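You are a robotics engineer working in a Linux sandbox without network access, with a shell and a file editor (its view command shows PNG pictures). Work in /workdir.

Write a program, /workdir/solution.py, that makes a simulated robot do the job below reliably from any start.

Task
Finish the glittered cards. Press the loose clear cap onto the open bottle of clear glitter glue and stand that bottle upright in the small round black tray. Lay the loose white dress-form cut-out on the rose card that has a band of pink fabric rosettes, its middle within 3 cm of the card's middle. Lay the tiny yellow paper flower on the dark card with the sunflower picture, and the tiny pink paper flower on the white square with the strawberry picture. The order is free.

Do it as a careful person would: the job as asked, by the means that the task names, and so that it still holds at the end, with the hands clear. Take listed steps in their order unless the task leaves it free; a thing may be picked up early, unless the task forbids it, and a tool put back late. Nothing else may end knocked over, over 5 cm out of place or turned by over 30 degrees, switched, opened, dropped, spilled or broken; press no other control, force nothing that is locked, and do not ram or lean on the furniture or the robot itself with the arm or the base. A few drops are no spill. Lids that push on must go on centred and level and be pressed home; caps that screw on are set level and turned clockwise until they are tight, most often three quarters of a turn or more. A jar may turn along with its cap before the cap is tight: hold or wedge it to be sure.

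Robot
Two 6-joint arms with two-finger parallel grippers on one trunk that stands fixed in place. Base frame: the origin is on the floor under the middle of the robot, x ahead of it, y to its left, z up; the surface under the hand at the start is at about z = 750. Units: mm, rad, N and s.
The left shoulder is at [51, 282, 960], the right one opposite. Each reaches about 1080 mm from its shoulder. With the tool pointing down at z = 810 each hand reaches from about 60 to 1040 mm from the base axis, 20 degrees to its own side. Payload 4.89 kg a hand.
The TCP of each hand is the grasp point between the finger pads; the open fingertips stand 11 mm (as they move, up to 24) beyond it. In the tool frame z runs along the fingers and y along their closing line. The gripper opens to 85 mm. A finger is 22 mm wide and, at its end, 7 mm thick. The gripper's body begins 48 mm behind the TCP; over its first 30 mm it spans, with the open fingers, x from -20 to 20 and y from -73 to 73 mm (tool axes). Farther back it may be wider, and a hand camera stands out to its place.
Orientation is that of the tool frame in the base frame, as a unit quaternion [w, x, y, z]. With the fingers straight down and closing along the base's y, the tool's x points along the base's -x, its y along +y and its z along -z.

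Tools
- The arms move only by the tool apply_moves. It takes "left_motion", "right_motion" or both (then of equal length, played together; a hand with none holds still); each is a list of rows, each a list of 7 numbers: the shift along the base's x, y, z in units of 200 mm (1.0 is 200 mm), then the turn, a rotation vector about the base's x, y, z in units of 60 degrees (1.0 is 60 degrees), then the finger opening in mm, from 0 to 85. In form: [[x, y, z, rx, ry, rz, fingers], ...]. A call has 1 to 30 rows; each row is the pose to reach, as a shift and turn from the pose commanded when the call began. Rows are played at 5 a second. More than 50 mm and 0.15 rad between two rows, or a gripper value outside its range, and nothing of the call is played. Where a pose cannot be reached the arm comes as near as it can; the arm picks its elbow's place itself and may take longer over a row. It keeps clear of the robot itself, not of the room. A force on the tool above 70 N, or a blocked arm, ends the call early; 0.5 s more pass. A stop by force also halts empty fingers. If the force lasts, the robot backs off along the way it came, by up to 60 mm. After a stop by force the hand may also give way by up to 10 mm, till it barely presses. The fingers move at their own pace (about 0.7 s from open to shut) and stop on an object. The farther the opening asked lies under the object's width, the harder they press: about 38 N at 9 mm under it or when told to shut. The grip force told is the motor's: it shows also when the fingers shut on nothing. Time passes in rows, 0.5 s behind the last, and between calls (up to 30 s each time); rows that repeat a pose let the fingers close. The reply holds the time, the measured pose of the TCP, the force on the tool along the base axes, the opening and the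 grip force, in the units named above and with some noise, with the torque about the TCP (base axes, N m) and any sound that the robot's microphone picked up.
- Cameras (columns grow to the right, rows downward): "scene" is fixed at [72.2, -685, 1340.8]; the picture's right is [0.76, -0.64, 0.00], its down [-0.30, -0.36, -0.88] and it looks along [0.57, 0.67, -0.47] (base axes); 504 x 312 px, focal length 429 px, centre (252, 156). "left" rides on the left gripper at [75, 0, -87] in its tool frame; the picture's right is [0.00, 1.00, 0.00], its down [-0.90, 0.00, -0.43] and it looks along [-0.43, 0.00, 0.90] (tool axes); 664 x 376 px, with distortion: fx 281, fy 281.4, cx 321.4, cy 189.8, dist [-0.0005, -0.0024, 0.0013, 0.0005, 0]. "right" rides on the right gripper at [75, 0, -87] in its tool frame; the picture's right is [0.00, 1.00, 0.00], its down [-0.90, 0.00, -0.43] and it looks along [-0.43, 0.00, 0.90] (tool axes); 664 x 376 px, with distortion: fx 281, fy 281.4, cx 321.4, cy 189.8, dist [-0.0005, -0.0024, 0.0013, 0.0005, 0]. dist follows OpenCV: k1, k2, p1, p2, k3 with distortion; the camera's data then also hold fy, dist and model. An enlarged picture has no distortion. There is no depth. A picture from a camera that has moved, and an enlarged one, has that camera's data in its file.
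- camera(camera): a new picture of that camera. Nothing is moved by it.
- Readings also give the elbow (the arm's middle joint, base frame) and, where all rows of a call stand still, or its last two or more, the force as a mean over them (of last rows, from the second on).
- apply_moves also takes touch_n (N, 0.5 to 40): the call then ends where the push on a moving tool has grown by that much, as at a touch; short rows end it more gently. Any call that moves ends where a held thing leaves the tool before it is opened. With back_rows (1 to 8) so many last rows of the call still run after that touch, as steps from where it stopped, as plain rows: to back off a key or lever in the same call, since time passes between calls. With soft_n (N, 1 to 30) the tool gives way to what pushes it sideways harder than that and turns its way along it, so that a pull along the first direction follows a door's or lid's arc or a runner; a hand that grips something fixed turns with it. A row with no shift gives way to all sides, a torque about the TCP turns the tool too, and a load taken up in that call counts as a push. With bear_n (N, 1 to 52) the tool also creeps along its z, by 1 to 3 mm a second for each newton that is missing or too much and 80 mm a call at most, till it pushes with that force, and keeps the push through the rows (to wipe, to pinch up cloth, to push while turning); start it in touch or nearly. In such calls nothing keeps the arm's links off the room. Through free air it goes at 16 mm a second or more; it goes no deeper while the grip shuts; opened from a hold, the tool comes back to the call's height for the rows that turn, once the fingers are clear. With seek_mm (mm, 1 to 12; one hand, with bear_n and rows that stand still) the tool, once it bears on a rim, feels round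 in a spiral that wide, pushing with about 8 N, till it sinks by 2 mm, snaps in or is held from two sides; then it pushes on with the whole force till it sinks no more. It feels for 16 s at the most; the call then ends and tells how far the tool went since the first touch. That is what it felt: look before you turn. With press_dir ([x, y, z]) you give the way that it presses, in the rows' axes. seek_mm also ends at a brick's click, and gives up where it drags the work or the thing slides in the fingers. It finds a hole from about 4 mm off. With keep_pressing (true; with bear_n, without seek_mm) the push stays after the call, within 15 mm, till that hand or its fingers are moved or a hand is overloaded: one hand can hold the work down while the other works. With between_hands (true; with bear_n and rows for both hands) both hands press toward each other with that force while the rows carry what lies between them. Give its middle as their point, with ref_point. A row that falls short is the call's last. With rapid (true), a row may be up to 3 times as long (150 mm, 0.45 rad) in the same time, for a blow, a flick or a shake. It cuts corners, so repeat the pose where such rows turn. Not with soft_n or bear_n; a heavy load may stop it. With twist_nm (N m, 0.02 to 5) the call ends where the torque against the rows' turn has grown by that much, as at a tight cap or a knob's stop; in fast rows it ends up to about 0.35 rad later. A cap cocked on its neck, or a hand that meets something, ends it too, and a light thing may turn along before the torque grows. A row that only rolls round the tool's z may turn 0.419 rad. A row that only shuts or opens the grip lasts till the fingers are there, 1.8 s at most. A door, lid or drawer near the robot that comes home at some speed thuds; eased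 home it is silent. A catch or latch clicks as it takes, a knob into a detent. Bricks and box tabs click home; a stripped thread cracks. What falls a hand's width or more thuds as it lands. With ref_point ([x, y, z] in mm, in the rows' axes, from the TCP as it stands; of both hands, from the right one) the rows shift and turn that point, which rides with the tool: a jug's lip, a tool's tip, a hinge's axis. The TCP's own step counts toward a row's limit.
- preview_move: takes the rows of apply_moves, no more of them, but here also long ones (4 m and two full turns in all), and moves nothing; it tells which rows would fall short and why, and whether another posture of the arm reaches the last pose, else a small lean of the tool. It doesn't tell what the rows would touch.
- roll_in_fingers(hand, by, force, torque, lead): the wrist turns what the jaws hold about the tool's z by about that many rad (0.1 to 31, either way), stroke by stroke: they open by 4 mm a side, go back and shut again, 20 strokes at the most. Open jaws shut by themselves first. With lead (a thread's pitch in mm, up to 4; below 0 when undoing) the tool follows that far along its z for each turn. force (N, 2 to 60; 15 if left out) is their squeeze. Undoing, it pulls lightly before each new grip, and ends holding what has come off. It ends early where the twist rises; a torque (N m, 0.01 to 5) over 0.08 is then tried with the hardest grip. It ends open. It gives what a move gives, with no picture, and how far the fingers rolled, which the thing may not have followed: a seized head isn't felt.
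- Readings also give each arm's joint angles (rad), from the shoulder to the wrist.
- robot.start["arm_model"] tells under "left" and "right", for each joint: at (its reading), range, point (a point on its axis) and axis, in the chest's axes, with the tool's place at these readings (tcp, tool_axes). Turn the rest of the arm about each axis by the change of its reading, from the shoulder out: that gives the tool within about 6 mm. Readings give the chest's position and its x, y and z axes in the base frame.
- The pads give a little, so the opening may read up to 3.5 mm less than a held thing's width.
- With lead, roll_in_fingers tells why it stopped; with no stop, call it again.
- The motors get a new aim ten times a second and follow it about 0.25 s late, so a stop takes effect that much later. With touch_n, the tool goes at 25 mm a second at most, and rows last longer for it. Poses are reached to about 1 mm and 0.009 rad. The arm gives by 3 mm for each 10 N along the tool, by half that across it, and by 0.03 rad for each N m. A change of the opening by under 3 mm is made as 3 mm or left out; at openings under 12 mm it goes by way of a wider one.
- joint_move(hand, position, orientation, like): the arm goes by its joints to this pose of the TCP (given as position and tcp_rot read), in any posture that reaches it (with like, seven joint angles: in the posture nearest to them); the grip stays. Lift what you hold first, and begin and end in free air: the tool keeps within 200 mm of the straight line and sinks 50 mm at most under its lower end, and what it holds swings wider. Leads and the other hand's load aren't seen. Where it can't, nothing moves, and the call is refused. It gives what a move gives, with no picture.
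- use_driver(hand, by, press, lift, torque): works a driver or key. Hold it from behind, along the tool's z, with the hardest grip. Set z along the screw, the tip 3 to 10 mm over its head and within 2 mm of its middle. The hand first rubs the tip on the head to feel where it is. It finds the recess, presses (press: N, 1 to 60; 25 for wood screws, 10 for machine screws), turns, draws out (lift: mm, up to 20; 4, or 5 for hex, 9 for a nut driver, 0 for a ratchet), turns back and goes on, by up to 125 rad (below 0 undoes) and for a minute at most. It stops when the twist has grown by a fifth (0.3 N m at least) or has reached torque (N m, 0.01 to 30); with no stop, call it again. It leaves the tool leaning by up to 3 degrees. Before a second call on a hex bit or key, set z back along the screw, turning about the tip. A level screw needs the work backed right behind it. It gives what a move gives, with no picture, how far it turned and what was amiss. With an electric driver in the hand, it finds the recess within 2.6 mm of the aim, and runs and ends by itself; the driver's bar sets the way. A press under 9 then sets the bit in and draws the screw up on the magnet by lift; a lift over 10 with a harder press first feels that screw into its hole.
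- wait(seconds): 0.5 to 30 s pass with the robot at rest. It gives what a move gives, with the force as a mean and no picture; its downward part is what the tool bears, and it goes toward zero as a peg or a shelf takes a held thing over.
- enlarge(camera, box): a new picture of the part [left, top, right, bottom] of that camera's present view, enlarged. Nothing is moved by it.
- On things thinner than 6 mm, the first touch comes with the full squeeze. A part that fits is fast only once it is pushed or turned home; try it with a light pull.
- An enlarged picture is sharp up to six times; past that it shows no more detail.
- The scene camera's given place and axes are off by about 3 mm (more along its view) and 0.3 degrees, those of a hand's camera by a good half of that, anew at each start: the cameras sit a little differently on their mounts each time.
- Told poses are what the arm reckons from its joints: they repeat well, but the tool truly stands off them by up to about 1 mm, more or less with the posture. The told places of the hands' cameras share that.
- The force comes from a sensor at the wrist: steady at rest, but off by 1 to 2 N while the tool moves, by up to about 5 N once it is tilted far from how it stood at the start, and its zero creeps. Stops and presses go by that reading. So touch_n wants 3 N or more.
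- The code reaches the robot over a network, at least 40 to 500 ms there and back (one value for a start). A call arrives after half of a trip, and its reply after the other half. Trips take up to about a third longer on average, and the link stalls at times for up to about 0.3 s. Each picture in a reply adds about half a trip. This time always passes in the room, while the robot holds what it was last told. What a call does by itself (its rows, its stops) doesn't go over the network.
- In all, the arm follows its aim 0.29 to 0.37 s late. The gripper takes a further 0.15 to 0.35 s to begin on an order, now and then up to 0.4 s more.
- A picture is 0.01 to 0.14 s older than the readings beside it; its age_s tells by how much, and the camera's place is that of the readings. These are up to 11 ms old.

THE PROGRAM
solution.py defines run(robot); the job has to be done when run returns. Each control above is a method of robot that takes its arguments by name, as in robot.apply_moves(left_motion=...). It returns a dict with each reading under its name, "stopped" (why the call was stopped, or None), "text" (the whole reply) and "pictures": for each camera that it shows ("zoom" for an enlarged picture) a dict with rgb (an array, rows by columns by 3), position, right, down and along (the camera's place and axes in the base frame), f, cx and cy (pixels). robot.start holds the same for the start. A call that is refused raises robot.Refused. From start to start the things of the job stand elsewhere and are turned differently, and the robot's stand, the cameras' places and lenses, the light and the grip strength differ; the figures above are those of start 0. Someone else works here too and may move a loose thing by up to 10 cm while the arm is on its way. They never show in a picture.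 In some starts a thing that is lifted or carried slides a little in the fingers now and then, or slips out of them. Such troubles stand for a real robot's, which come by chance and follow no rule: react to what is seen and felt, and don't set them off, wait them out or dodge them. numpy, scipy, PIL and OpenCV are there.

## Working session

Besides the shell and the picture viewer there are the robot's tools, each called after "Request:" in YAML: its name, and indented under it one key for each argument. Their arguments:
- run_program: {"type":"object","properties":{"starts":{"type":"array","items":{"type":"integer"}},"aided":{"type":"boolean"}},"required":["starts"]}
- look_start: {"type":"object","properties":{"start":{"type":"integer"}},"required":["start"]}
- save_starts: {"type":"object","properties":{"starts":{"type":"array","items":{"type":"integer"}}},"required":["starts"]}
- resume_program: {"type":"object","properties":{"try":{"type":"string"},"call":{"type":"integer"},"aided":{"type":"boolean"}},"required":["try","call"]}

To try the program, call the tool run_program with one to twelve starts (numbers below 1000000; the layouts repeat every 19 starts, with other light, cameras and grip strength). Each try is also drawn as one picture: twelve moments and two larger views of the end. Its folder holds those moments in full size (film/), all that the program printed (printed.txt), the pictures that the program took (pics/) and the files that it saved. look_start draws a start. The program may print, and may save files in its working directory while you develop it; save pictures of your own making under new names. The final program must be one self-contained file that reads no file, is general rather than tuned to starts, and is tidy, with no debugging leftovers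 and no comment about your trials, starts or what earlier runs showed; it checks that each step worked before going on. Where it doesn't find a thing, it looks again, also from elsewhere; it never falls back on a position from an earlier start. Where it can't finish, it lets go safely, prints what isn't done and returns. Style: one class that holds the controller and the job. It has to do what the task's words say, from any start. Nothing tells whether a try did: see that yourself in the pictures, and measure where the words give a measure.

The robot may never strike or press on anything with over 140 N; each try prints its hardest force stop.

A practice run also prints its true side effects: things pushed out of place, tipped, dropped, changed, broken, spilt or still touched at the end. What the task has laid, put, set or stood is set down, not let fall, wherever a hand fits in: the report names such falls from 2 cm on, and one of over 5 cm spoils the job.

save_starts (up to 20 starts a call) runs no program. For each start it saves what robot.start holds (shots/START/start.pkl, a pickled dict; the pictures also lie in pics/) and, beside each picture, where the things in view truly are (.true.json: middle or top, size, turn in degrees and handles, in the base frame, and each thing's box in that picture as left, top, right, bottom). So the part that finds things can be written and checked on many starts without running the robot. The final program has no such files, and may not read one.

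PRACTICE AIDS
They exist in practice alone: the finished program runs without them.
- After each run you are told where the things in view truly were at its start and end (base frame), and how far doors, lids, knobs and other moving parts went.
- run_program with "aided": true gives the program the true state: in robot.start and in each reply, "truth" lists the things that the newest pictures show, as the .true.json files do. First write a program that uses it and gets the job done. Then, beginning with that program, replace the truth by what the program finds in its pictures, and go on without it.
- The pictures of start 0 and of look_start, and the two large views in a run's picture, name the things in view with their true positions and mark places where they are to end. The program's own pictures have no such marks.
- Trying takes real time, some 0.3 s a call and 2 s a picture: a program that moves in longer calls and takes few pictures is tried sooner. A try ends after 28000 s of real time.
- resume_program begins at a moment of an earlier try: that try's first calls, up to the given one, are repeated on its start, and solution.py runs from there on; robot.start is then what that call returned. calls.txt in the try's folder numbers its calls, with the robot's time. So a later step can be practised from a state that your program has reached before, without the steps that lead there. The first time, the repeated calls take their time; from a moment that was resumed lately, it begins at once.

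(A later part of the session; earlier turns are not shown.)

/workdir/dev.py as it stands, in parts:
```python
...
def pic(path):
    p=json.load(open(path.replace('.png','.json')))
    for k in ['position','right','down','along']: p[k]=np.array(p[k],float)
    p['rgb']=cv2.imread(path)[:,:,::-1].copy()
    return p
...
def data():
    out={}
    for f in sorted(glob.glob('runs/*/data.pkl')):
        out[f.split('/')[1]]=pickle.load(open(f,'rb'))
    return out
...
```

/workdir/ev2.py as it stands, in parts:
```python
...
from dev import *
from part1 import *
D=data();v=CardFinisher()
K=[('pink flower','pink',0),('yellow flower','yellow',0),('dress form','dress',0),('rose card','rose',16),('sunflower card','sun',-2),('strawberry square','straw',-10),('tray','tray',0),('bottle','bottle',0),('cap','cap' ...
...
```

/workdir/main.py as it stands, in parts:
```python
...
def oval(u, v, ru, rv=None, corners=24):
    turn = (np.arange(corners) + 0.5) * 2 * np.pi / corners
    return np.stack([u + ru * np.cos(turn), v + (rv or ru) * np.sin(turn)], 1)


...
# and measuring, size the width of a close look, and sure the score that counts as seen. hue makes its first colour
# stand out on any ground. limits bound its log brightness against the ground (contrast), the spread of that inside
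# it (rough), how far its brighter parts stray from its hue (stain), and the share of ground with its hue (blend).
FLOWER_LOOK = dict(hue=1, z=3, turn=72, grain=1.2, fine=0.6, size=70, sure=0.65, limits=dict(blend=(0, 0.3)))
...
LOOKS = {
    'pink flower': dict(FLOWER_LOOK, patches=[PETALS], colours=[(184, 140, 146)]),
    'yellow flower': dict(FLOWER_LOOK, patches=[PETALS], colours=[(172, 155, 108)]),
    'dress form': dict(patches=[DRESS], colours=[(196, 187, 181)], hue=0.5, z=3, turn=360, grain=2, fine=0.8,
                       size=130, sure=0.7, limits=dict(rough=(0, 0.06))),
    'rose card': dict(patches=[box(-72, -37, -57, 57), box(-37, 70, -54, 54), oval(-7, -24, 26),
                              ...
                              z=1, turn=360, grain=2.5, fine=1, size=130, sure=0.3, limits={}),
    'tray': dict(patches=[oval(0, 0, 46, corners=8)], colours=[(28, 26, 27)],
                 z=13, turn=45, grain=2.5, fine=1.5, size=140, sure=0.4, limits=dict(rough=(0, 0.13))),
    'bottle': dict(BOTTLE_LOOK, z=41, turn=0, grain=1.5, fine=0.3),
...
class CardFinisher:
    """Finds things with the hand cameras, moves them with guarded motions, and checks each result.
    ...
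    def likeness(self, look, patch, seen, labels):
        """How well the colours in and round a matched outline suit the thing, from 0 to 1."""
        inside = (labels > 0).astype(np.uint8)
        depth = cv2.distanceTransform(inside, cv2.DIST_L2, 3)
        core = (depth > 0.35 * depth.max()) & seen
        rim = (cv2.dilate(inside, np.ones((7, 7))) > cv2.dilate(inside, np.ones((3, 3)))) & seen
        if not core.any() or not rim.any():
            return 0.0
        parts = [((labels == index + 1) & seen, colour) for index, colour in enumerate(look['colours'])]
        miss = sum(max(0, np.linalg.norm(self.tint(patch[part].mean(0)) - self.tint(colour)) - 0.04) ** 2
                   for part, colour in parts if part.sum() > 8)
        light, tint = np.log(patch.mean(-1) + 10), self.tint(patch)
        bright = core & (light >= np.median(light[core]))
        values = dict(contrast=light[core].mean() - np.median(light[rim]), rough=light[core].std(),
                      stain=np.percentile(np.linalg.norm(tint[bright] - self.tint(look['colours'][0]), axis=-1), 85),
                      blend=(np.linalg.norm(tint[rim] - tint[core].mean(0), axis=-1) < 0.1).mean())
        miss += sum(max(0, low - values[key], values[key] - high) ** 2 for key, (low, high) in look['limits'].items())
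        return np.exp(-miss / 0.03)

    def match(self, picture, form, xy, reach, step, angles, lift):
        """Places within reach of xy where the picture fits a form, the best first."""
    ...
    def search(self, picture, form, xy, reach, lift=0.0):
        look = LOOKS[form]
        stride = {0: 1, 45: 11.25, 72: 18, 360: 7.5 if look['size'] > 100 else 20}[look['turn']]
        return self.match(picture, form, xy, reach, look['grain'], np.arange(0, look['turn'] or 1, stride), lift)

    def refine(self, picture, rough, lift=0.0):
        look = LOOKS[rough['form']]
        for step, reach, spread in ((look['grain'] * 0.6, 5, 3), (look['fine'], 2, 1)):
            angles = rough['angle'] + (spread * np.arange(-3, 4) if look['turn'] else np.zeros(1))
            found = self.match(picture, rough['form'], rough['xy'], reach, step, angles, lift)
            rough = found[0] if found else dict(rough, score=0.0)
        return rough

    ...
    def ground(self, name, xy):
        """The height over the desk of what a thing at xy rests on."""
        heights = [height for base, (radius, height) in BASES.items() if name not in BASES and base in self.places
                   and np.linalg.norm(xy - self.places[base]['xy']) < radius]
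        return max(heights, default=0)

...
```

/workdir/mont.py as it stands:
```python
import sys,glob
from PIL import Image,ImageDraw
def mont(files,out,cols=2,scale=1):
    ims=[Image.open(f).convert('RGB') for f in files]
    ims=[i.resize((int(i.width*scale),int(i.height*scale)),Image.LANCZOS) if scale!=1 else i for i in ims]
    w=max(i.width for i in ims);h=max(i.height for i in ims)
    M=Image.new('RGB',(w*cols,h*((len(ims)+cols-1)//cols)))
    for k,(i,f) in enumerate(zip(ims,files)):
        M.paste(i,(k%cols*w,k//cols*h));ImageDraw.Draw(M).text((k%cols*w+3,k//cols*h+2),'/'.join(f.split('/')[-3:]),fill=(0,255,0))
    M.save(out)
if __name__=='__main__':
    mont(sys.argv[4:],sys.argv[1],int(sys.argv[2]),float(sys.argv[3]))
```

```bash
cd /workdir && grep -h "SURVEY\|TROUBLE\|MEASURE\|BIAS" runs/007_start9/log.txt | cut -c1-400; grep -B6 -A6 "TROUBLE.*slipped" runs/007_start9/log.txt runs/007_start0/log.txt -h | cut -c1-250
```

```text
  39.6 SURVEY bottle ['tray [832.1, 270.9] 34 0.56', 'pink flower [430.2, 81.4] 54 0.96', 'dress form [488.6, 182.2] 0 0.97', 'bottle [459.6, 135.7] 0 0.89', 'lying cap [453.0, -101.0] 300 0.93', 'yellow flower [532.8, 82.1] 54 0.95', 'sunflower card [703.4, -5.5] 0 0.78', 'rose card [775.1, 129.4] 15 0.76', 'strawberry square [827.1, -81.6] 352 0.64']
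  55.0    MEASURE bottle [460.0, 136.0] -> bottle [459.3, 136.0] 0 0.90
  63.3    MEASURE cap [453.0, -101.0] -> cap [448.4, -102.3] 0 0.77
  72.6    MEASURE bottle [459.0, 136.0] -> bottle [461.1, 135.7] 0 0.91
  77.5    MEASURE bottle [461.0, 136.0] -> bottle [456.9, 135.1] 0 0.88
  77.5 BIAS {'left': array([-0.39162219,  2.74135531])}
  80.6    MEASURE cap [448.0, -102.0] -> cap [450.8, -99.6] 0 0.80
  96.4    MEASURE bottle [457.0, 135.0] -> bottle [459.4, 133.6] 0 0.90
 111.4    MEASURE bottle [459.0, 134.0] -> bottle [459.2, 133.8] 0 0.86
 114.5    MEASURE tray [832.0, 271.0] -> None
 114.5 TROUBLE RuntimeError: the tray is not where it was seen
 129.7 SURVEY tray ['pink flower [430.2, 81.4] 54 0.96', 'dress form [488.6, 182.2] 0 0.97', 'bottle [459.2, 133.8] 0 0.86', 'bottle [459.4, 133.6] 0 0.90', 'yellow flower [532.8, 82.1] 54 0.95', 'sunflower card [703.4, -5.5] 0 0.78', 'rose card [775.1, 129.4] 15 0.76', 'strawberry square [827.1, -81.6] 352 0.64', 'tray [832.2, 270.8] 34 0.58']
 136.6    MEASURE bottle [459.0, 134.0] -> bottle [459.0, 134.1] 0 0.87
 139.7    MEASURE tray [832.0, 271.0] -> None
 139.7 TROUBLE RuntimeError: the tray is not where it was seen
 155.1 SURVEY tray ['pink flower [430.2, 81.4] 54 0.96', 'dress form [488.6, 182.2] 0 0.97', 'bottle [459.0, 134.1] 0 0.87', 'bottle [459.4, 133.6] 0 0.90', 'yellow flower [532.8, 82.1] 54 0.95', 'sunflower card [703.4, -5.5] 0 0.78', 'rose card [775.1, 129.4] 15 0.76', 'strawberry square [827.1, -81.6] 352 0.64', 'tray [225.3, -157.4] 0 0.45']
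 161.9    MEASURE bottle [459.0, 134.0] -> bottle [459.4, 134.0] 0 0.87
 165.1    MEASURE tray [225.0, -157.0] -> None
 165.1 TROUBLE RuntimeError: the tray is not where it was seen
 195.8 SURVEY tray ['pink flower [430.2, 81.4] 54 0.96', 'dress form [488.6, 182.2] 0 0.97', 'bottle [459.4, 134.0] 0 0.87', 'bottle [459.4, 133.6] 0 0.90', 'yellow flower [532.8, 82.1] 54 0.95', 'sunflower card [703.4, -5.5] 0 0.78', 'rose card [775.1, 129.4] 15 0.76', 'strawberry square [827.1, -81.6] 352 0.64', 'tray [157.1, 95.6] 0 0.57']
 201.6    MEASURE bottle [459.0, 134.0] -> bottle [459.2, 134.0] 0 0.88
 204.2    MEASURE tray [157.0, 96.0] -> None
 204.2 TROUBLE RuntimeError: the tray is not where it was seen
 208.4    MEASURE rose card [775.0, 129.0] -> rose card [775.5, 126.7] 15 0.67
 211.3    MEASURE dress form [489.0, 182.0] -> dress form [488.6, 180.3] 0 0.96
 230.3    MEASURE rose card [775.0, 127.0] -> rose card [774.5, 127.6] 16 0.80
 234.6 TROUBLE RuntimeError: the dress form slipped out of the fingers
 239.8    MEASURE rose card [775.0, 127.0] -> rose card [775.9, 127.4] 15 0.61
 239.8    MEASURE dress form [787.0, 116.0] -> dress form [785.0, 109.4] 20 0.78
 252.0    MEASURE sunflower card [703.0, -6.0] -> sunflower card [705.8, -2.5] -1 0.88
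 254.0    MEASURE yellow flower [533.0, 82.0] -> yellow flower [529.2, 78.5] 54 0.96
 271.1    MEASURE sunflower card [706.0, -3.0] -> sunflower card [705.2, -2.5] 358 0.87
 284.3    MEASURE sunflower card [706.0, -3.0] -> sunflower card [707.0, -3.1] -1 0.81
 284.3    MEASURE yellow flower [706.0, -3.0] -> yellow flower [706.3, -4.4] 54 0.93
 286.4    MEASURE strawberry square [827.0, -82.0] -> strawberry square [823.6, -85.6] 348 0.55
 289.8    MEASURE pink flower [430.0, 81.0] -> pink flower [430.2, 76.6] 52 0.88
 309.7    MEASURE strawberry square [824.0, -86.0] -> strawberry square [824.6, -86.6] 348 0.58
 322.8    MEASURE strawberry square [824.0, -86.0] -> strawberry square [823.6, -86.6] 350 0.54
 322.8    MEASURE pink flower [824.0, -86.0] -> pink flower [824.2, -86.7] 6 0.76
 346.1 SURVEY tray ['pink flower [824.2, -86.7] 6 0.76', 'dress form [785.0, 109.4] 20 0.78', 'bottle [459.2, 134.0] 0 0.88', 'bottle [459.4, 133.6] 0 0.90', 'yellow flower [706.3, -4.4] 54 0.93', 'sunflower card [707.0, -3.1] -1 0.81', 'rose card [775.9, 127.4] 15 0.61', 'strawberry square [823.6, -86.6] 350 0.54', 'tray [825.4, 256.4] 0 0.66']
 353.4    MEASURE bottle [459.0, 134.0] -> bottle [458.9, 134.0] 0 0.89
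 356.6    MEASURE tray [825.0, 256.0] -> tray [834.3, 268.7] -1 0.59
 357.7    MEASURE tray [834.0, 269.0] -> None
 357.7 TROUBLE RuntimeError: the tray is not where it was seen
 389.5 SURVEY tray ['pink flower [824.2, -86.7] 6 0.76', 'dress form [785.0, 109.4] 20 0.78', 'bottle [458.9, 134.0] 0 0.89', 'bottle [459.4, 133.6] 0 0.90', 'yellow flower [706.3, -4.4] 54 0.93', 'sunflower card [707.0, -3.1] -1 0.81', 'rose card [775.9, 127.4] 15 0.61', 'strawberry square [823.6, -86.6] 350 0.54', 'tray [155.0, -218.4] 34 0.59']
 395.1    MEASURE bottle [459.0, 134.0] -> bottle [459.0, 133.9] 0 0.87
 398.9 TROUBLE RuntimeError: the left hand cannot reach [ 175. -218.  875.]
 401.7    MEASURE bottle [459.0, 134.0] -> bottle [458.8, 134.2] 0 0.86
 405.3 TROUBLE RuntimeError: the left hand cannot reach [ 175. -218.  875.]
 408.2    MEASURE bottle [459.0, 134.0] -> bottle [459.2, 134.1] 0 0.87
 411.7 TROUBLE RuntimeError: the left hand cannot reach [ 175. -218.  875.]
 230.3 look 45 left 200 24.4 dress form
 230.3    refine rose card [773.4, 130.2] 16 0.80
 230.3    refine rose card [768.5, 140.0] 26 0.45
 230.3    MEASURE rose card [775.0, 127.0] -> rose card [774.5, 127.6] 16 0.80
 234.6 l 18 {'touch_n': 3} [796.4, 119.0, 798.6] [15.0, 0.0] F [0.9, 1.1, 0.0] gap 13.6 0.0 stopped in row 17 (left hand): the held thing left the tool; the comma 
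 234.6    TRUE dress form [784, 109, 762] -70.0 5; rose card [775, 128, 758] -74.0 5
 234.6 TROUBLE RuntimeError: the dress form slipped out of the fingers
 236.4 l 3  [796.3, 119.0, 798.7] [15.0, 0.0] F [0.9, 0.9, 0.1] gap 49.6 0.0  
 238.5 l 7  [796.4, 119.0, 874.8] [15.0, 0.0] F [0.1, 0.6, -0.4] gap 49.6 0.0  
 238.5 DELIVER dress form
 239.8 l 3  [795.4, 126.6, 874.8] [15.0, 0.0] F [-0.9, 0.3, -0.1] gap 85.2 0.0  
 239.8 look 46 left 200 85.2 None
 239.8    refine rose card [775.5, 130.2] 15 0.61
--
 216.2 r 3  [581.2, -19.7, 774.2] [0.0, -0.0] F [0.0, 0.4, -0.3] gap 19.6 31.0  
 216.2    TRUE per flower [580, -20, 752] -90.0 0
 217.7 r 4  [581.4, -20.3, 809.1] [0.0, -0.0] F [-0.1, 0.4, -0.4] gap 19.6 30.9  
 217.7    TRUE per flower [580, -20, 787] -90.0 0
 220.4 r 10  [757.5, -100.5, 809.0] [0.0, -0.0] F [-0.7, 0.5, -0.3] gap 9.2 0.1 stopped in row 10 (right hand): the held thing left the tool; the comm 
 220.4    TRUE per flower [712, -95, 755] -22.0 0
 220.4 TROUBLE RuntimeError: the yellow flower slipped out of the fingers
 222.5 r 3  [757.9, -100.7, 808.7] [0.0, -0.0] F [-0.4, 0.0, -0.2] gap 49.6 0.0  
 224.5 r 6  [757.6, -101.0, 875.2] [0.0, -0.0] F [0.0, 0.5, -0.6] gap 49.6 0.0  
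 224.5 DELIVER yellow flower
 225.5 r 1  [778.4, -100.9, 874.4] [0.0, -0.0] F [-0.3, 0.5, -0.3] gap 49.6 0.0  
 225.5 look 40 right 170 49.6 None
 225.5    refine sunflower card [756.6, -99.3] 0 0.87
```

```bash
cd /workdir && grep -v "TRUE\|look\|refine" runs/007_start0/log.txt | grep -B7 -A4 -m1 "cannot reach" | cut -c1-420; awk '$1>79 && $1<102' runs/007_start0/log.txt | grep TRUE | cut -c1-200;  awk '$1>84 && $1<112' runs/007_start9/log.txt | grep -v "look\|refine" | cut -c1-200; ls runs/007_start0/pics | head -40 | grep png | tr '\n' ' '; d=runs/007_start0/pics; python3 mont.py /tmp/a.png 2 0.8 $(ls $d/*zoom.png | sed -n '8p;10p') $(ls runs/007_start9/pics/*left.png | sed -n '2p;7p')
```

```text
 188.7    MEASURE tray [154.0, 95.0] -> None
 190.5 r 3  [171.7, -19.7, 874.2] [0.0, 0.0] F [-0.3, 0.5, -0.4] gap 85.1 0.1  
 190.5    MEASURE tray [151.0, -20.0] -> None
 190.5 TROUBLE RuntimeError: the tray is not where it was seen
 190.5 DELIVER bottle
 193.2 r 16  [219.6, -285.6, 921.7] [0.0, 0.0] F [-0.1, 0.1, -0.6] gap 85.1 0.2  
 193.2 SURVEY tray ['pink flower [477.4, -19.5] 54 0.96', 'bottle [466.2, -153.2] 0 0.91', 'dress form [539.0, 86.3] 0 0.97', 'bottle [467.5, -156.3] 0 0.92', 'rose card [820.0, 30.3] 15 0.83', 'sunflower card [758.0, -98.6] 0 0.78', 'yellow flower [581.4, -17.4] 54 0.98', 'strawberry square [873.5, -183.1] 352 0.62']
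 193.2 TROUBLE RuntimeError: the right hand cannot reach [ 280 -620  980]
 193.2 DELIVER dress form
 194.2 r 9  [219.7, -285.6, 921.8] [-0.0, -0.0] F [-0.1, 0.4, -0.5] gap 85.1 0.0  
 194.2 TROUBLE RuntimeError: the right hand cannot reach [ 280 -620  980]
 194.2 DELIVER dress form
  81.3    TRUE r glue cap [500, -199, 761] -95.0 4
  83.1    TRUE r glue cap [500, -200, 859] -97.0 3
  84.2    TRUE r glue cap [476, -168, 859] -110.0 2
  85.6    TRUE r glue cap [465, -154, 859] -109.0 2
  86.8    TRUE r glue cap [465, -154, 851] -109.0 1
  91.5    TRUE lue bottle [464, -153, 791] -170.0 0; r glue cap [465, -154, 827] -108.0 2
  93.9    TRUE lue bottle [466, -153, 791] -170.0 1; r glue cap [467, -153, 825] -108.0 2
  95.0    TRUE lue bottle [465, -154, 791] -169.0 1; r glue cap [466, -154, 826] -108.0 1
  97.2    TRUE lue bottle [465, -153, 791] -169.0 0; r glue cap [465, -153, 826] -108.0 0
  87.0 l 20 {'touch_n': 3} [451.5, -99.7, 781.3] [0.0, 0.0] F [0.2, 1.1, -0.2] gap 29.6 0.1  
  89.1 l 14 {'touch_n': 3} [450.7, -99.7, 773.6] [0.0, 0.0] F [-0.1, 1.3, 1.3] gap 29.6 0.0 stopped in row 8 (left hand): the force on the tool changed by as much 
  90.0 l 1  [450.9, -99.5, 776.8] [-0.0, -0.0] F [-0.5, 0.8, 0.4] gap 29.6 0.1  
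  92.0 l 3  [450.9, -99.5, 776.8] [-0.0, -0.0] F [-0.3, 1.1, 0.5] gap 13.6 22.9  
  92.0    TRUE r glue cap [450, -99, 761] -90.0 4
  93.7 l 5  [450.2, -99.3, 874.5] [-0.0, -0.0] F [-0.2, 0.4, -0.2] gap 13.6 22.6  
  93.7    TRUE r glue cap [449, -99, 859] -90.0 4
  96.4 l 10  [477.2, 134.3, 875.2] [-0.0, -0.0] F [0.3, 0.0, 0.6] gap 13.6 22.7  
  96.4    TRUE r glue cap [477, 135, 860] -90.0 4
  96.4    MEASURE bottle [457.0, 135.0] -> bottle [459.4, 133.6] 0 0.90
  97.9 l 1  [459.7, 133.7, 875.2] [-0.0, 0.0] F [0.4, 0.3, 0.2] gap 13.6 22.5  
  97.9    TRUE r glue cap [459, 134, 860] -90.0 4
  99.0 l 2 {'touch_n': 3} [459.7, 133.7, 867.0] [-0.0, 0.0] F [-0.3, 0.6, 0.5] gap 13.6 22.5  
  99.0    TRUE r glue cap [459, 134, 851] -90.0 4
 103.6 l 24 {'touch_n': 3} [459.6, 133.9, 842.6] [-0.0, 0.0] F [0.2, 0.7, 1.0] gap 13.6 22.7 stopped in row 20 (left hand): the force on the tool changed by as muc 
 103.6    TRUE lue bottle [459, 134, 791] -54.0 0; r glue cap [459, 134, 827] -90.0 3
 105.9 l 8 {'bear_n': 24} [461.1, 133.1, 839.2] [-0.0, -0.0] F [-2.0, 1.0, 23.2] gap 14.0 23.8  ['heard: snap']
 105.9    TRUE lue bottle [460, 133, 791] -54.0 1; r glue cap [460, 133, 825] -90.0 1
 107.0 l 2  [460.3, 133.5, 839.5] [-0.0, -0.0] F [0.5, 0.0, 5.5] gap 14.0 23.6  
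 107.0    TRUE r glue cap [460, 134, 826] -90.0 1
 109.1 l 3  [460.4, 133.5, 839.7] [-0.0, -0.0] F [0.0, 0.3, 0.3] gap 36.0 0.1  
 109.1    TRUE r glue cap [459, 133, 826] -90.0 0
 110.5 l 4  [458.8, 133.8, 872.3] [-0.0, -0.0] F [-0.2, 1.0, 0.5] gap 36.0 0.0  
 110.5 DELIVER bottle
 111.4 l 1  [480.2, 133.9, 874.7] [-0.0, -0.0] F [0.2, 1.1, 0.2] gap 36.0 0.0  
 111.4    MEASURE bottle [459.0, 134.0] -> bottle [459.2, 133.8] 0 0.86
000_left.png 000_right.png 000_scene.png 005_left.png 008_right.png 011_left.png 014_right.png 019_zoom.png 022_zoom.png 024_zoom.png 027_zoom.png 029_zoom.png 040_zoom.png 051_zoom.png 057_zoom.png 058_left.png 063_left.png 065_right.png 068_left.png 070_right.png 
```

View /tmp/a.png

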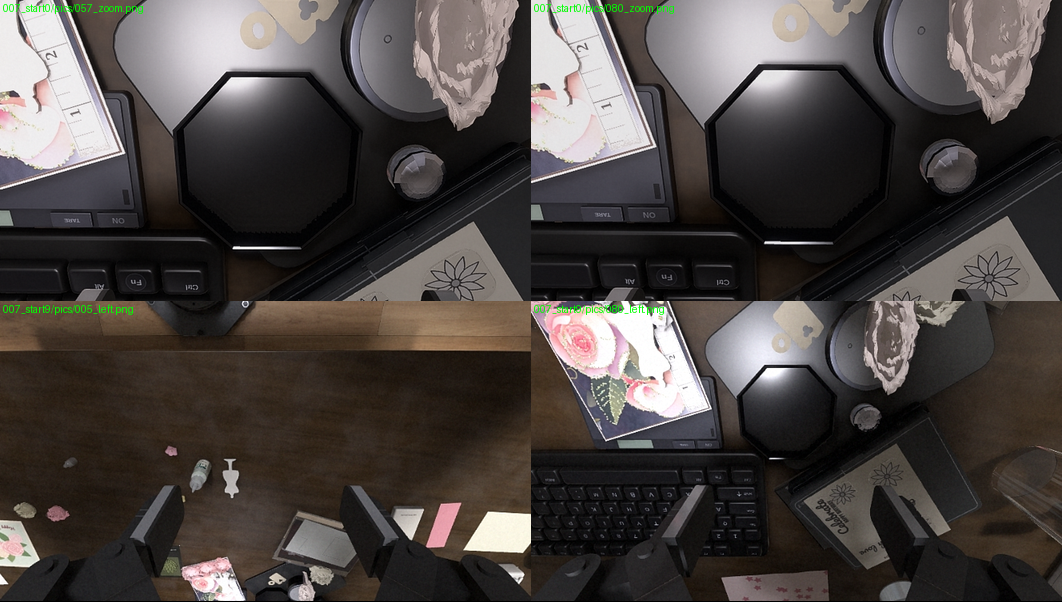

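```bash
cd /workdir && cat >> dev.py <<'E'
import re,os
def looks(run):
    """pictures of a debug run with gap/load attached"""
    fs=sorted(f for f in glob.glob(f'runs/{run}/pics/*.png') if not os.path.basename(f).startswith('000'))
    L=[l for l in open(f'runs/{run}/log.txt') if re.match(r'\s*[\d.]+ look ',l)]
    out=[]
    for f,l in zip(fs,L):
        m=re.match(r'\s*([\d.]+) look (\d+) (\w+) (\d*) ([\d.]+) (.*)',l)
        p=pic(f);p.update(gap=float(m[5]),load=None if m[6]=='None' else m[6],size=int(m[4] or 0),hand=m[3],n=int(m[2]),file=f,t=float(m[1]))
        out.append(p)
    return out
E
python3 - <<'E'
s=open('/workdir/main.py').read()
s=s.replace("""        values = dict(contrast=light[core].mean() - np.median(light[rim]), rough=light[core].std(),
""","""        detail = cv2.GaussianBlur(light, (0, 0), 0.7) - cv2.GaussianBlur(light, (0, 0), 2.5)
        values = dict(contrast=light[core].mean() - np.median(light[rim]), rough=4 * detail[core].std(),
""")
s=s.replace("# stand out on any ground. limits bound its log brightness against the ground (contrast), the spread of that inside\n# it (rough)","# stand out on any ground. limits bound its log brightness against the ground (contrast), the fine detail inside\n# it (rough)")
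open('/workdir/main.py','w').write(s)
E
cat > ev3.py <<'E'
import sys
from dev import *
import main
from main import *
v=CardFinisher.__new__(CardFinisher);v.places={}
D=data();S=[]
for r,(P,log) in D.items():
    for t,h,g,p in log:
        p['gap']=g;p['load']=None
        if h=='left' and t in('near','far','far:tray','hover:tray','hover tray'): S.append((t,P['tray'][:2],p))
for r,xy in (('007_start0',(884,167)),('007_start9',(834,267))):
    for p in looks(r):
        if p['size']==140 and p['position'][0]>600: S.append(('hover2',np.array(xy),p))
        if p['size']==0 and p['hand']=='left' and p['position'][2]>1000: S.append(('far' if p['along'][0]>.6 else 'near',np.array(xy),p))
p=pic('runs/005_start0/pics/097_left.png');p.update(gap=25,load='bottle');S.append(('held',np.array([884,167]),p))
base=dict(LOOKS['tray'])
for var in [dict(),dict(patches=[oval(0,0,46.5,corners=8),oval(0,0,39,corners=8)],colours=[(20,19,20),(32,30,31)]),
            dict(patches=[oval(0,0,47,corners=8),oval(0,0,41,corners=8)],colours=[(20,19,20),(32,30,31)],grain=2),
            dict(patches=[oval(0,0,47,corners=8),oval(-1,0,38,corners=8)],colours=[(20,19,20),(28,26,27)],grain=2,z=11)]:
    LOOKS['tray']=dict(base,**var);R={};fl=[];err=[]
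    for t,xy,p in S:
        if t in('near','far'):
            F=v.search(p,'tray',p['position'][:2]+([150,0] if t=='near' else [270,0]),(240,400))
            fl+=[(round(float(f['score']),2),(f['xy']-xy+[884,167]).astype(int).tolist()) for f in F if np.linalg.norm(f['xy']-xy)>25 and f['xy'][0]>240][:1]
            if t=='far': R.setdefault(t,[]).append(max([f['score'] for f in F if np.linalg.norm(f['xy']-xy)<14]+[0]))
        else:
            F=v.search(p,'tray',xy+[3,4],22);f=v.refine(p,F[0]) if F else dict(score=0,xy=xy)
            R.setdefault(t,[]).append(f['score']);err.append(np.linalg.norm(f['xy']-xy))
    print({k:np.round(np.percentile(x,[0,25,50,100]),2).tolist() for k,x in R.items()},'err',np.round(np.percentile(err,[50,90,100]),1),sorted(fl)[::-1][:4])
E
python3 ev3.py
```

```text
{'far': [0.36, 0.5, 0.56, 0.73], 'far:tray': [0.45, 0.46, 0.53, 0.62], 'hover tray': [0.66, 0.81, 0.84, 0.88], 'hover:tray': [0.66, 0.79, 0.84, 0.88], 'hover2': [0.76, 0.78, 0.78, 0.84], 'held': [0.9, 0.9, 0.9, 0.9]} err [3.5 6.5 9. ] [(0.27, [859, 310]), (0.24, [1059, 176]), (0.24, [980, 352]), (0.24, [861, 311])]
{'far': [0.35, 0.43, 0.56, 0.77], 'far:tray': [0.4, 0.43, 0.57, 0.7], 'hover tray': [0.73, 0.76, 0.79, 0.83], 'hover:tray': [0.69, 0.76, 0.8, 0.83], 'hover2': [0.78, 0.81, 0.82, 0.86], 'held': [0.74, 0.74, 0.74, 0.74]} err [2.9 5.3 7.4] [(0.2, [724, 310]), (0.19, [724, 310]), (0.19, [670, 240]), (0.17, [730, 310])]
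{'far': [0.39, 0.47, 0.59, 0.75], 'far:tray': [0.44, 0.47, 0.61, 0.78], 'hover tray': [0.77, 0.81, 0.81, 0.84], 'hover:tray': [0.81, 0.84, 0.85, 0.87], 'hover2': [0.82, 0.84, 0.88, 0.89], 'held': [0.72, 0.72, 0.72, 0.72]} err [3.  5.  7.5] [(0.23, [724, 310]), (0.23, [724, 308]), (0.23, [724, 307]), (0.23, [723, 307])]
{'far': [0.39, 0.47, 0.59, 0.74], 'far:tray': [0.4, 0.43, 0.55, 0.7], 'hover tray': [0.71, 0.75, 0.77, 0.81], 'hover:tray': [0.64, 0.73, 0.78, 0.81], 'hover2': [0.75, 0.77, 0.78, 0.83], 'held': [0.78, 0.78, 0.78, 0.78]} err [2.6 4.  4.7] [(0.23, [725, 309]), (0.23, [719, 308]), (0.23, [706, 226]), (0.22, [720, 309])]
```

```bash
cd /workdir && python3 - <<'E'
s=open('main.py').read()
s=s.replace("""    'tray': dict(patches=[oval(0, 0, 46, corners=8)], colours=[(28, 26, 27)],
                 z=13, turn=45, grain=2.5, fine=1.5, size=140, sure=0.4, limits=dict(rough=(0, 0.13))),""",
"""    'tray': dict(patches=[oval(0, 0, 47, corners=8), oval(0, 0, 41, corners=8)], colours=[(20, 19, 20), (32, 30, 31)],
                 z=12, turn=45, grain=2, fine=1.2, size=140, sure=0.38, limits=dict(rough=(0, 0.15))),""")
open('main.py','w').write(s)
open('probe.py','w').write('''s=open('/workdir/main.py').read()
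s=s.replace("        miss += sum(max(0, low","        self.info = dict(values, miss=miss*10)\\n        miss += sum(max(0, low")
s=s.replace("                    score = fits[p, q]","                    self.info = {}\\n                    score = fits[p, q]").replace("angle=angle, score=score","angle=angle, score=score, edge=fits[p, q] / shown, **self.info")
exec(s)
v=CardFinisher.__new__(CardFinisher);v.places={}
F_=['score','edge','miss','contrast','rough','blend','stain']
def row(f): return '%-14s %s %4.0f '%(f.get('form'),np.round(f.get('xy',0),1),f.get('angle',0))+' '.join('%s %.2f'%(k[:4],f.get(k,0)) for k in F_)
''')
s=open('ev2.py').read()
s=s.replace("from part1 import *","from probe import *").replace("v=CardFinisher()","")
open('ev2.py','w').write(s)
E
(python3 ev2.py dress  > /tmp/e1.txt &  python3 ev2.py tray rose > /tmp/e2.txt; wait); cat /tmp/e1.txt /tmp/e2.txt
```

```text
         score  edge  miss contr rough blend stain
   weak 006_start10 near:dress 0
   weak 006_start17 near:dress 0.0
   weak 006_start5 near:dress 0.0
dress form 0.75s
  coarse
     min  0.10  0.55  0.00  1.18  0.18  0.00  0.02
     max  0.35  0.97  0.01  1.35  0.31  0.23  0.07
  fine
     min  0.95  0.95  0.00  1.10  0.01  0.00  0.01
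     max  0.97  0.98  0.01  1.27  0.02  0.24  0.06
   false  0.62  0.62  0.00  0.12  0.07  0.65  0.05 [1008, 692]
   false  0.58  0.59  0.00  0.12  0.09  0.64  0.04 [1008, 642]
   false  0.53  0.53  0.00  0.17  0.06  0.37  0.05 [814, 19]
         score  edge  miss contr rough blend stain
rose card 0.52s
  coarse
     min  0.70  0.70  0.00  0.99  0.23  0.14  0.18
     max  0.78  0.78  0.03  1.08  0.38  0.33  0.21
  fine
     min  0.37  0.54  0.00  0.61  0.25  0.24  0.15
     max  0.71  0.71  0.17  1.00  0.48  0.40  0.20
   false  0.43  0.67  0.13  1.31  0.10  0.03  0.14 [766, -528]
   false  0.42  0.62  0.11  1.11  0.23  0.62  0.17 [999, 276]
   false  0.41  0.54  0.09  1.27  0.33  0.01  0.17 [694, -413]
tray 0.12s
  coarse
     min  0.59  0.64  0.00 -0.53  0.10  0.63  0.02
     max  0.75  0.76  0.02  0.08  0.16  0.84  0.08
  fine
     min  0.41  0.49  0.00 -0.29  0.02  0.35  0.04
     max  0.90  0.90  0.09  0.18  0.10  0.87  0.14
   false  0.38  0.39  0.01 -0.01  0.04  0.93  0.06 [225, 233]
   false  0.37  0.39  0.01  0.00  0.10  0.99  0.06 [229, 32]
   false  0.36  0.39  0.03 -0.07  0.11  0.83  0.10 [227, -73]
```

```bash
cd /workdir && python3 - <<'E'
s=open('main.py').read()
s=s.replace("""        detail = cv2.GaussianBlur(light, (0, 0), 0.7) - cv2.GaussianBlur(light, (0, 0), 2.5)
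        values = dict(contrast=light[core].mean() - np.median(light[rim]), rough=4 * detail[core].std(),
""","""        cells = np.insert(np.argwhere(core), 2, 1, axis=1)
        shading = cells @ np.linalg.lstsq(cells, light[core], rcond=None)[0]
        values = dict(contrast=light[core].mean() - np.median(light[rim]), rough=(light[core] - shading).std(),
""")
s=s.replace("limits=dict(rough=(0, 0.06))","limits=dict(rough=(0, 0.04))").replace("limits=dict(rough=(0, 0.15))","limits=dict(rough=(0, 0.12))")
open('main.py','w').write(s)
s=open('ev3.py').read()
a=s.index('for var in [');b=s.index("    LOOKS['tray']=dict(base")
open('ev3.py','w').write(s[:a]+'for var in [{}]:\n'+s[b:])
E
(python3 ev2.py dress  > /tmp/e1.txt &  python3 ev2.py tray rose > /tmp/e2.txt; wait); cat /tmp/e1.txt /tmp/e2.txt; python3 ev3.py
```

```text
         score  edge  miss contr rough blend stain
   weak 006_start10 near:dress 0
dress form 0.90s
  coarse
     min  0.93  0.94  0.00  1.24  0.00  0.00  0.01
     max  0.97  0.97  0.01  1.33  0.01  0.01  0.07
  fine
     min  0.84  0.84  0.00  1.10  0.00  0.00  0.01
     max  0.97  0.98  0.01  1.29  0.01  0.24  0.06
   false  0.74  0.75  0.00  0.97  0.06  0.28  0.05 [594, -68]
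   false  0.73  0.75  0.00  1.05  0.07  0.30  0.08 [609, -193]
   false  0.70  0.73  0.00  1.17  0.07  0.51  0.20 [961, -322]
         score  edge  miss contr rough blend stain
rose card 0.60s
  coarse
     min  0.70  0.70  0.00  0.99  0.13  0.14  0.18
     max  0.78  0.78  0.03  1.08  0.20  0.33  0.21
  fine
     min  0.37  0.54  0.00  0.61  0.14  0.24  0.15
     max  0.71  0.71  0.17  1.00  0.27  0.40  0.20
   false  0.42  0.62  0.11  1.11  0.12  0.62  0.17 [999, 276]
   false  0.41  0.54  0.09  1.27  0.12  0.01  0.17 [694, -413]
   false  0.39  0.46  0.05  1.25  0.41  0.61  0.13 [868, 45]
tray 0.13s
  coarse
     min  0.59  0.64  0.00 -0.53  0.04  0.63  0.02
     max  0.75  0.76  0.02  0.08  0.10  0.84  0.08
  fine
     min  0.41  0.49  0.00 -0.29  0.02  0.35  0.04
     max  0.88  0.90  0.09  0.18  0.15  0.87  0.14
   false  0.38  0.39  0.01 -0.01  0.01  0.93  0.06 [225, 233]
   false  0.37  0.39  0.01  0.00  0.04  0.99  0.06 [229, 32]
   false  0.36  0.39  0.03 -0.07  0.04  0.83  0.10 [227, -73]
{'far': [0.45, 0.5, 0.6, 0.75], 'far:tray': [0.41, 0.46, 0.58, 0.76], 'hover tray': [0.79, 0.82, 0.82, 0.85], 'hover:tray': [0.81, 0.84, 0.86, 0.88], 'hover2': [0.79, 0.82, 0.84, 0.88], 'held': [0.77, 0.77, 0.77, 0.77]} err [2.5 4.2 7. ] [(0.31, [843, 239]), (0.29, [841, 241]), (0.28, [1014, -135]), (0.27, [841, 238])]
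```

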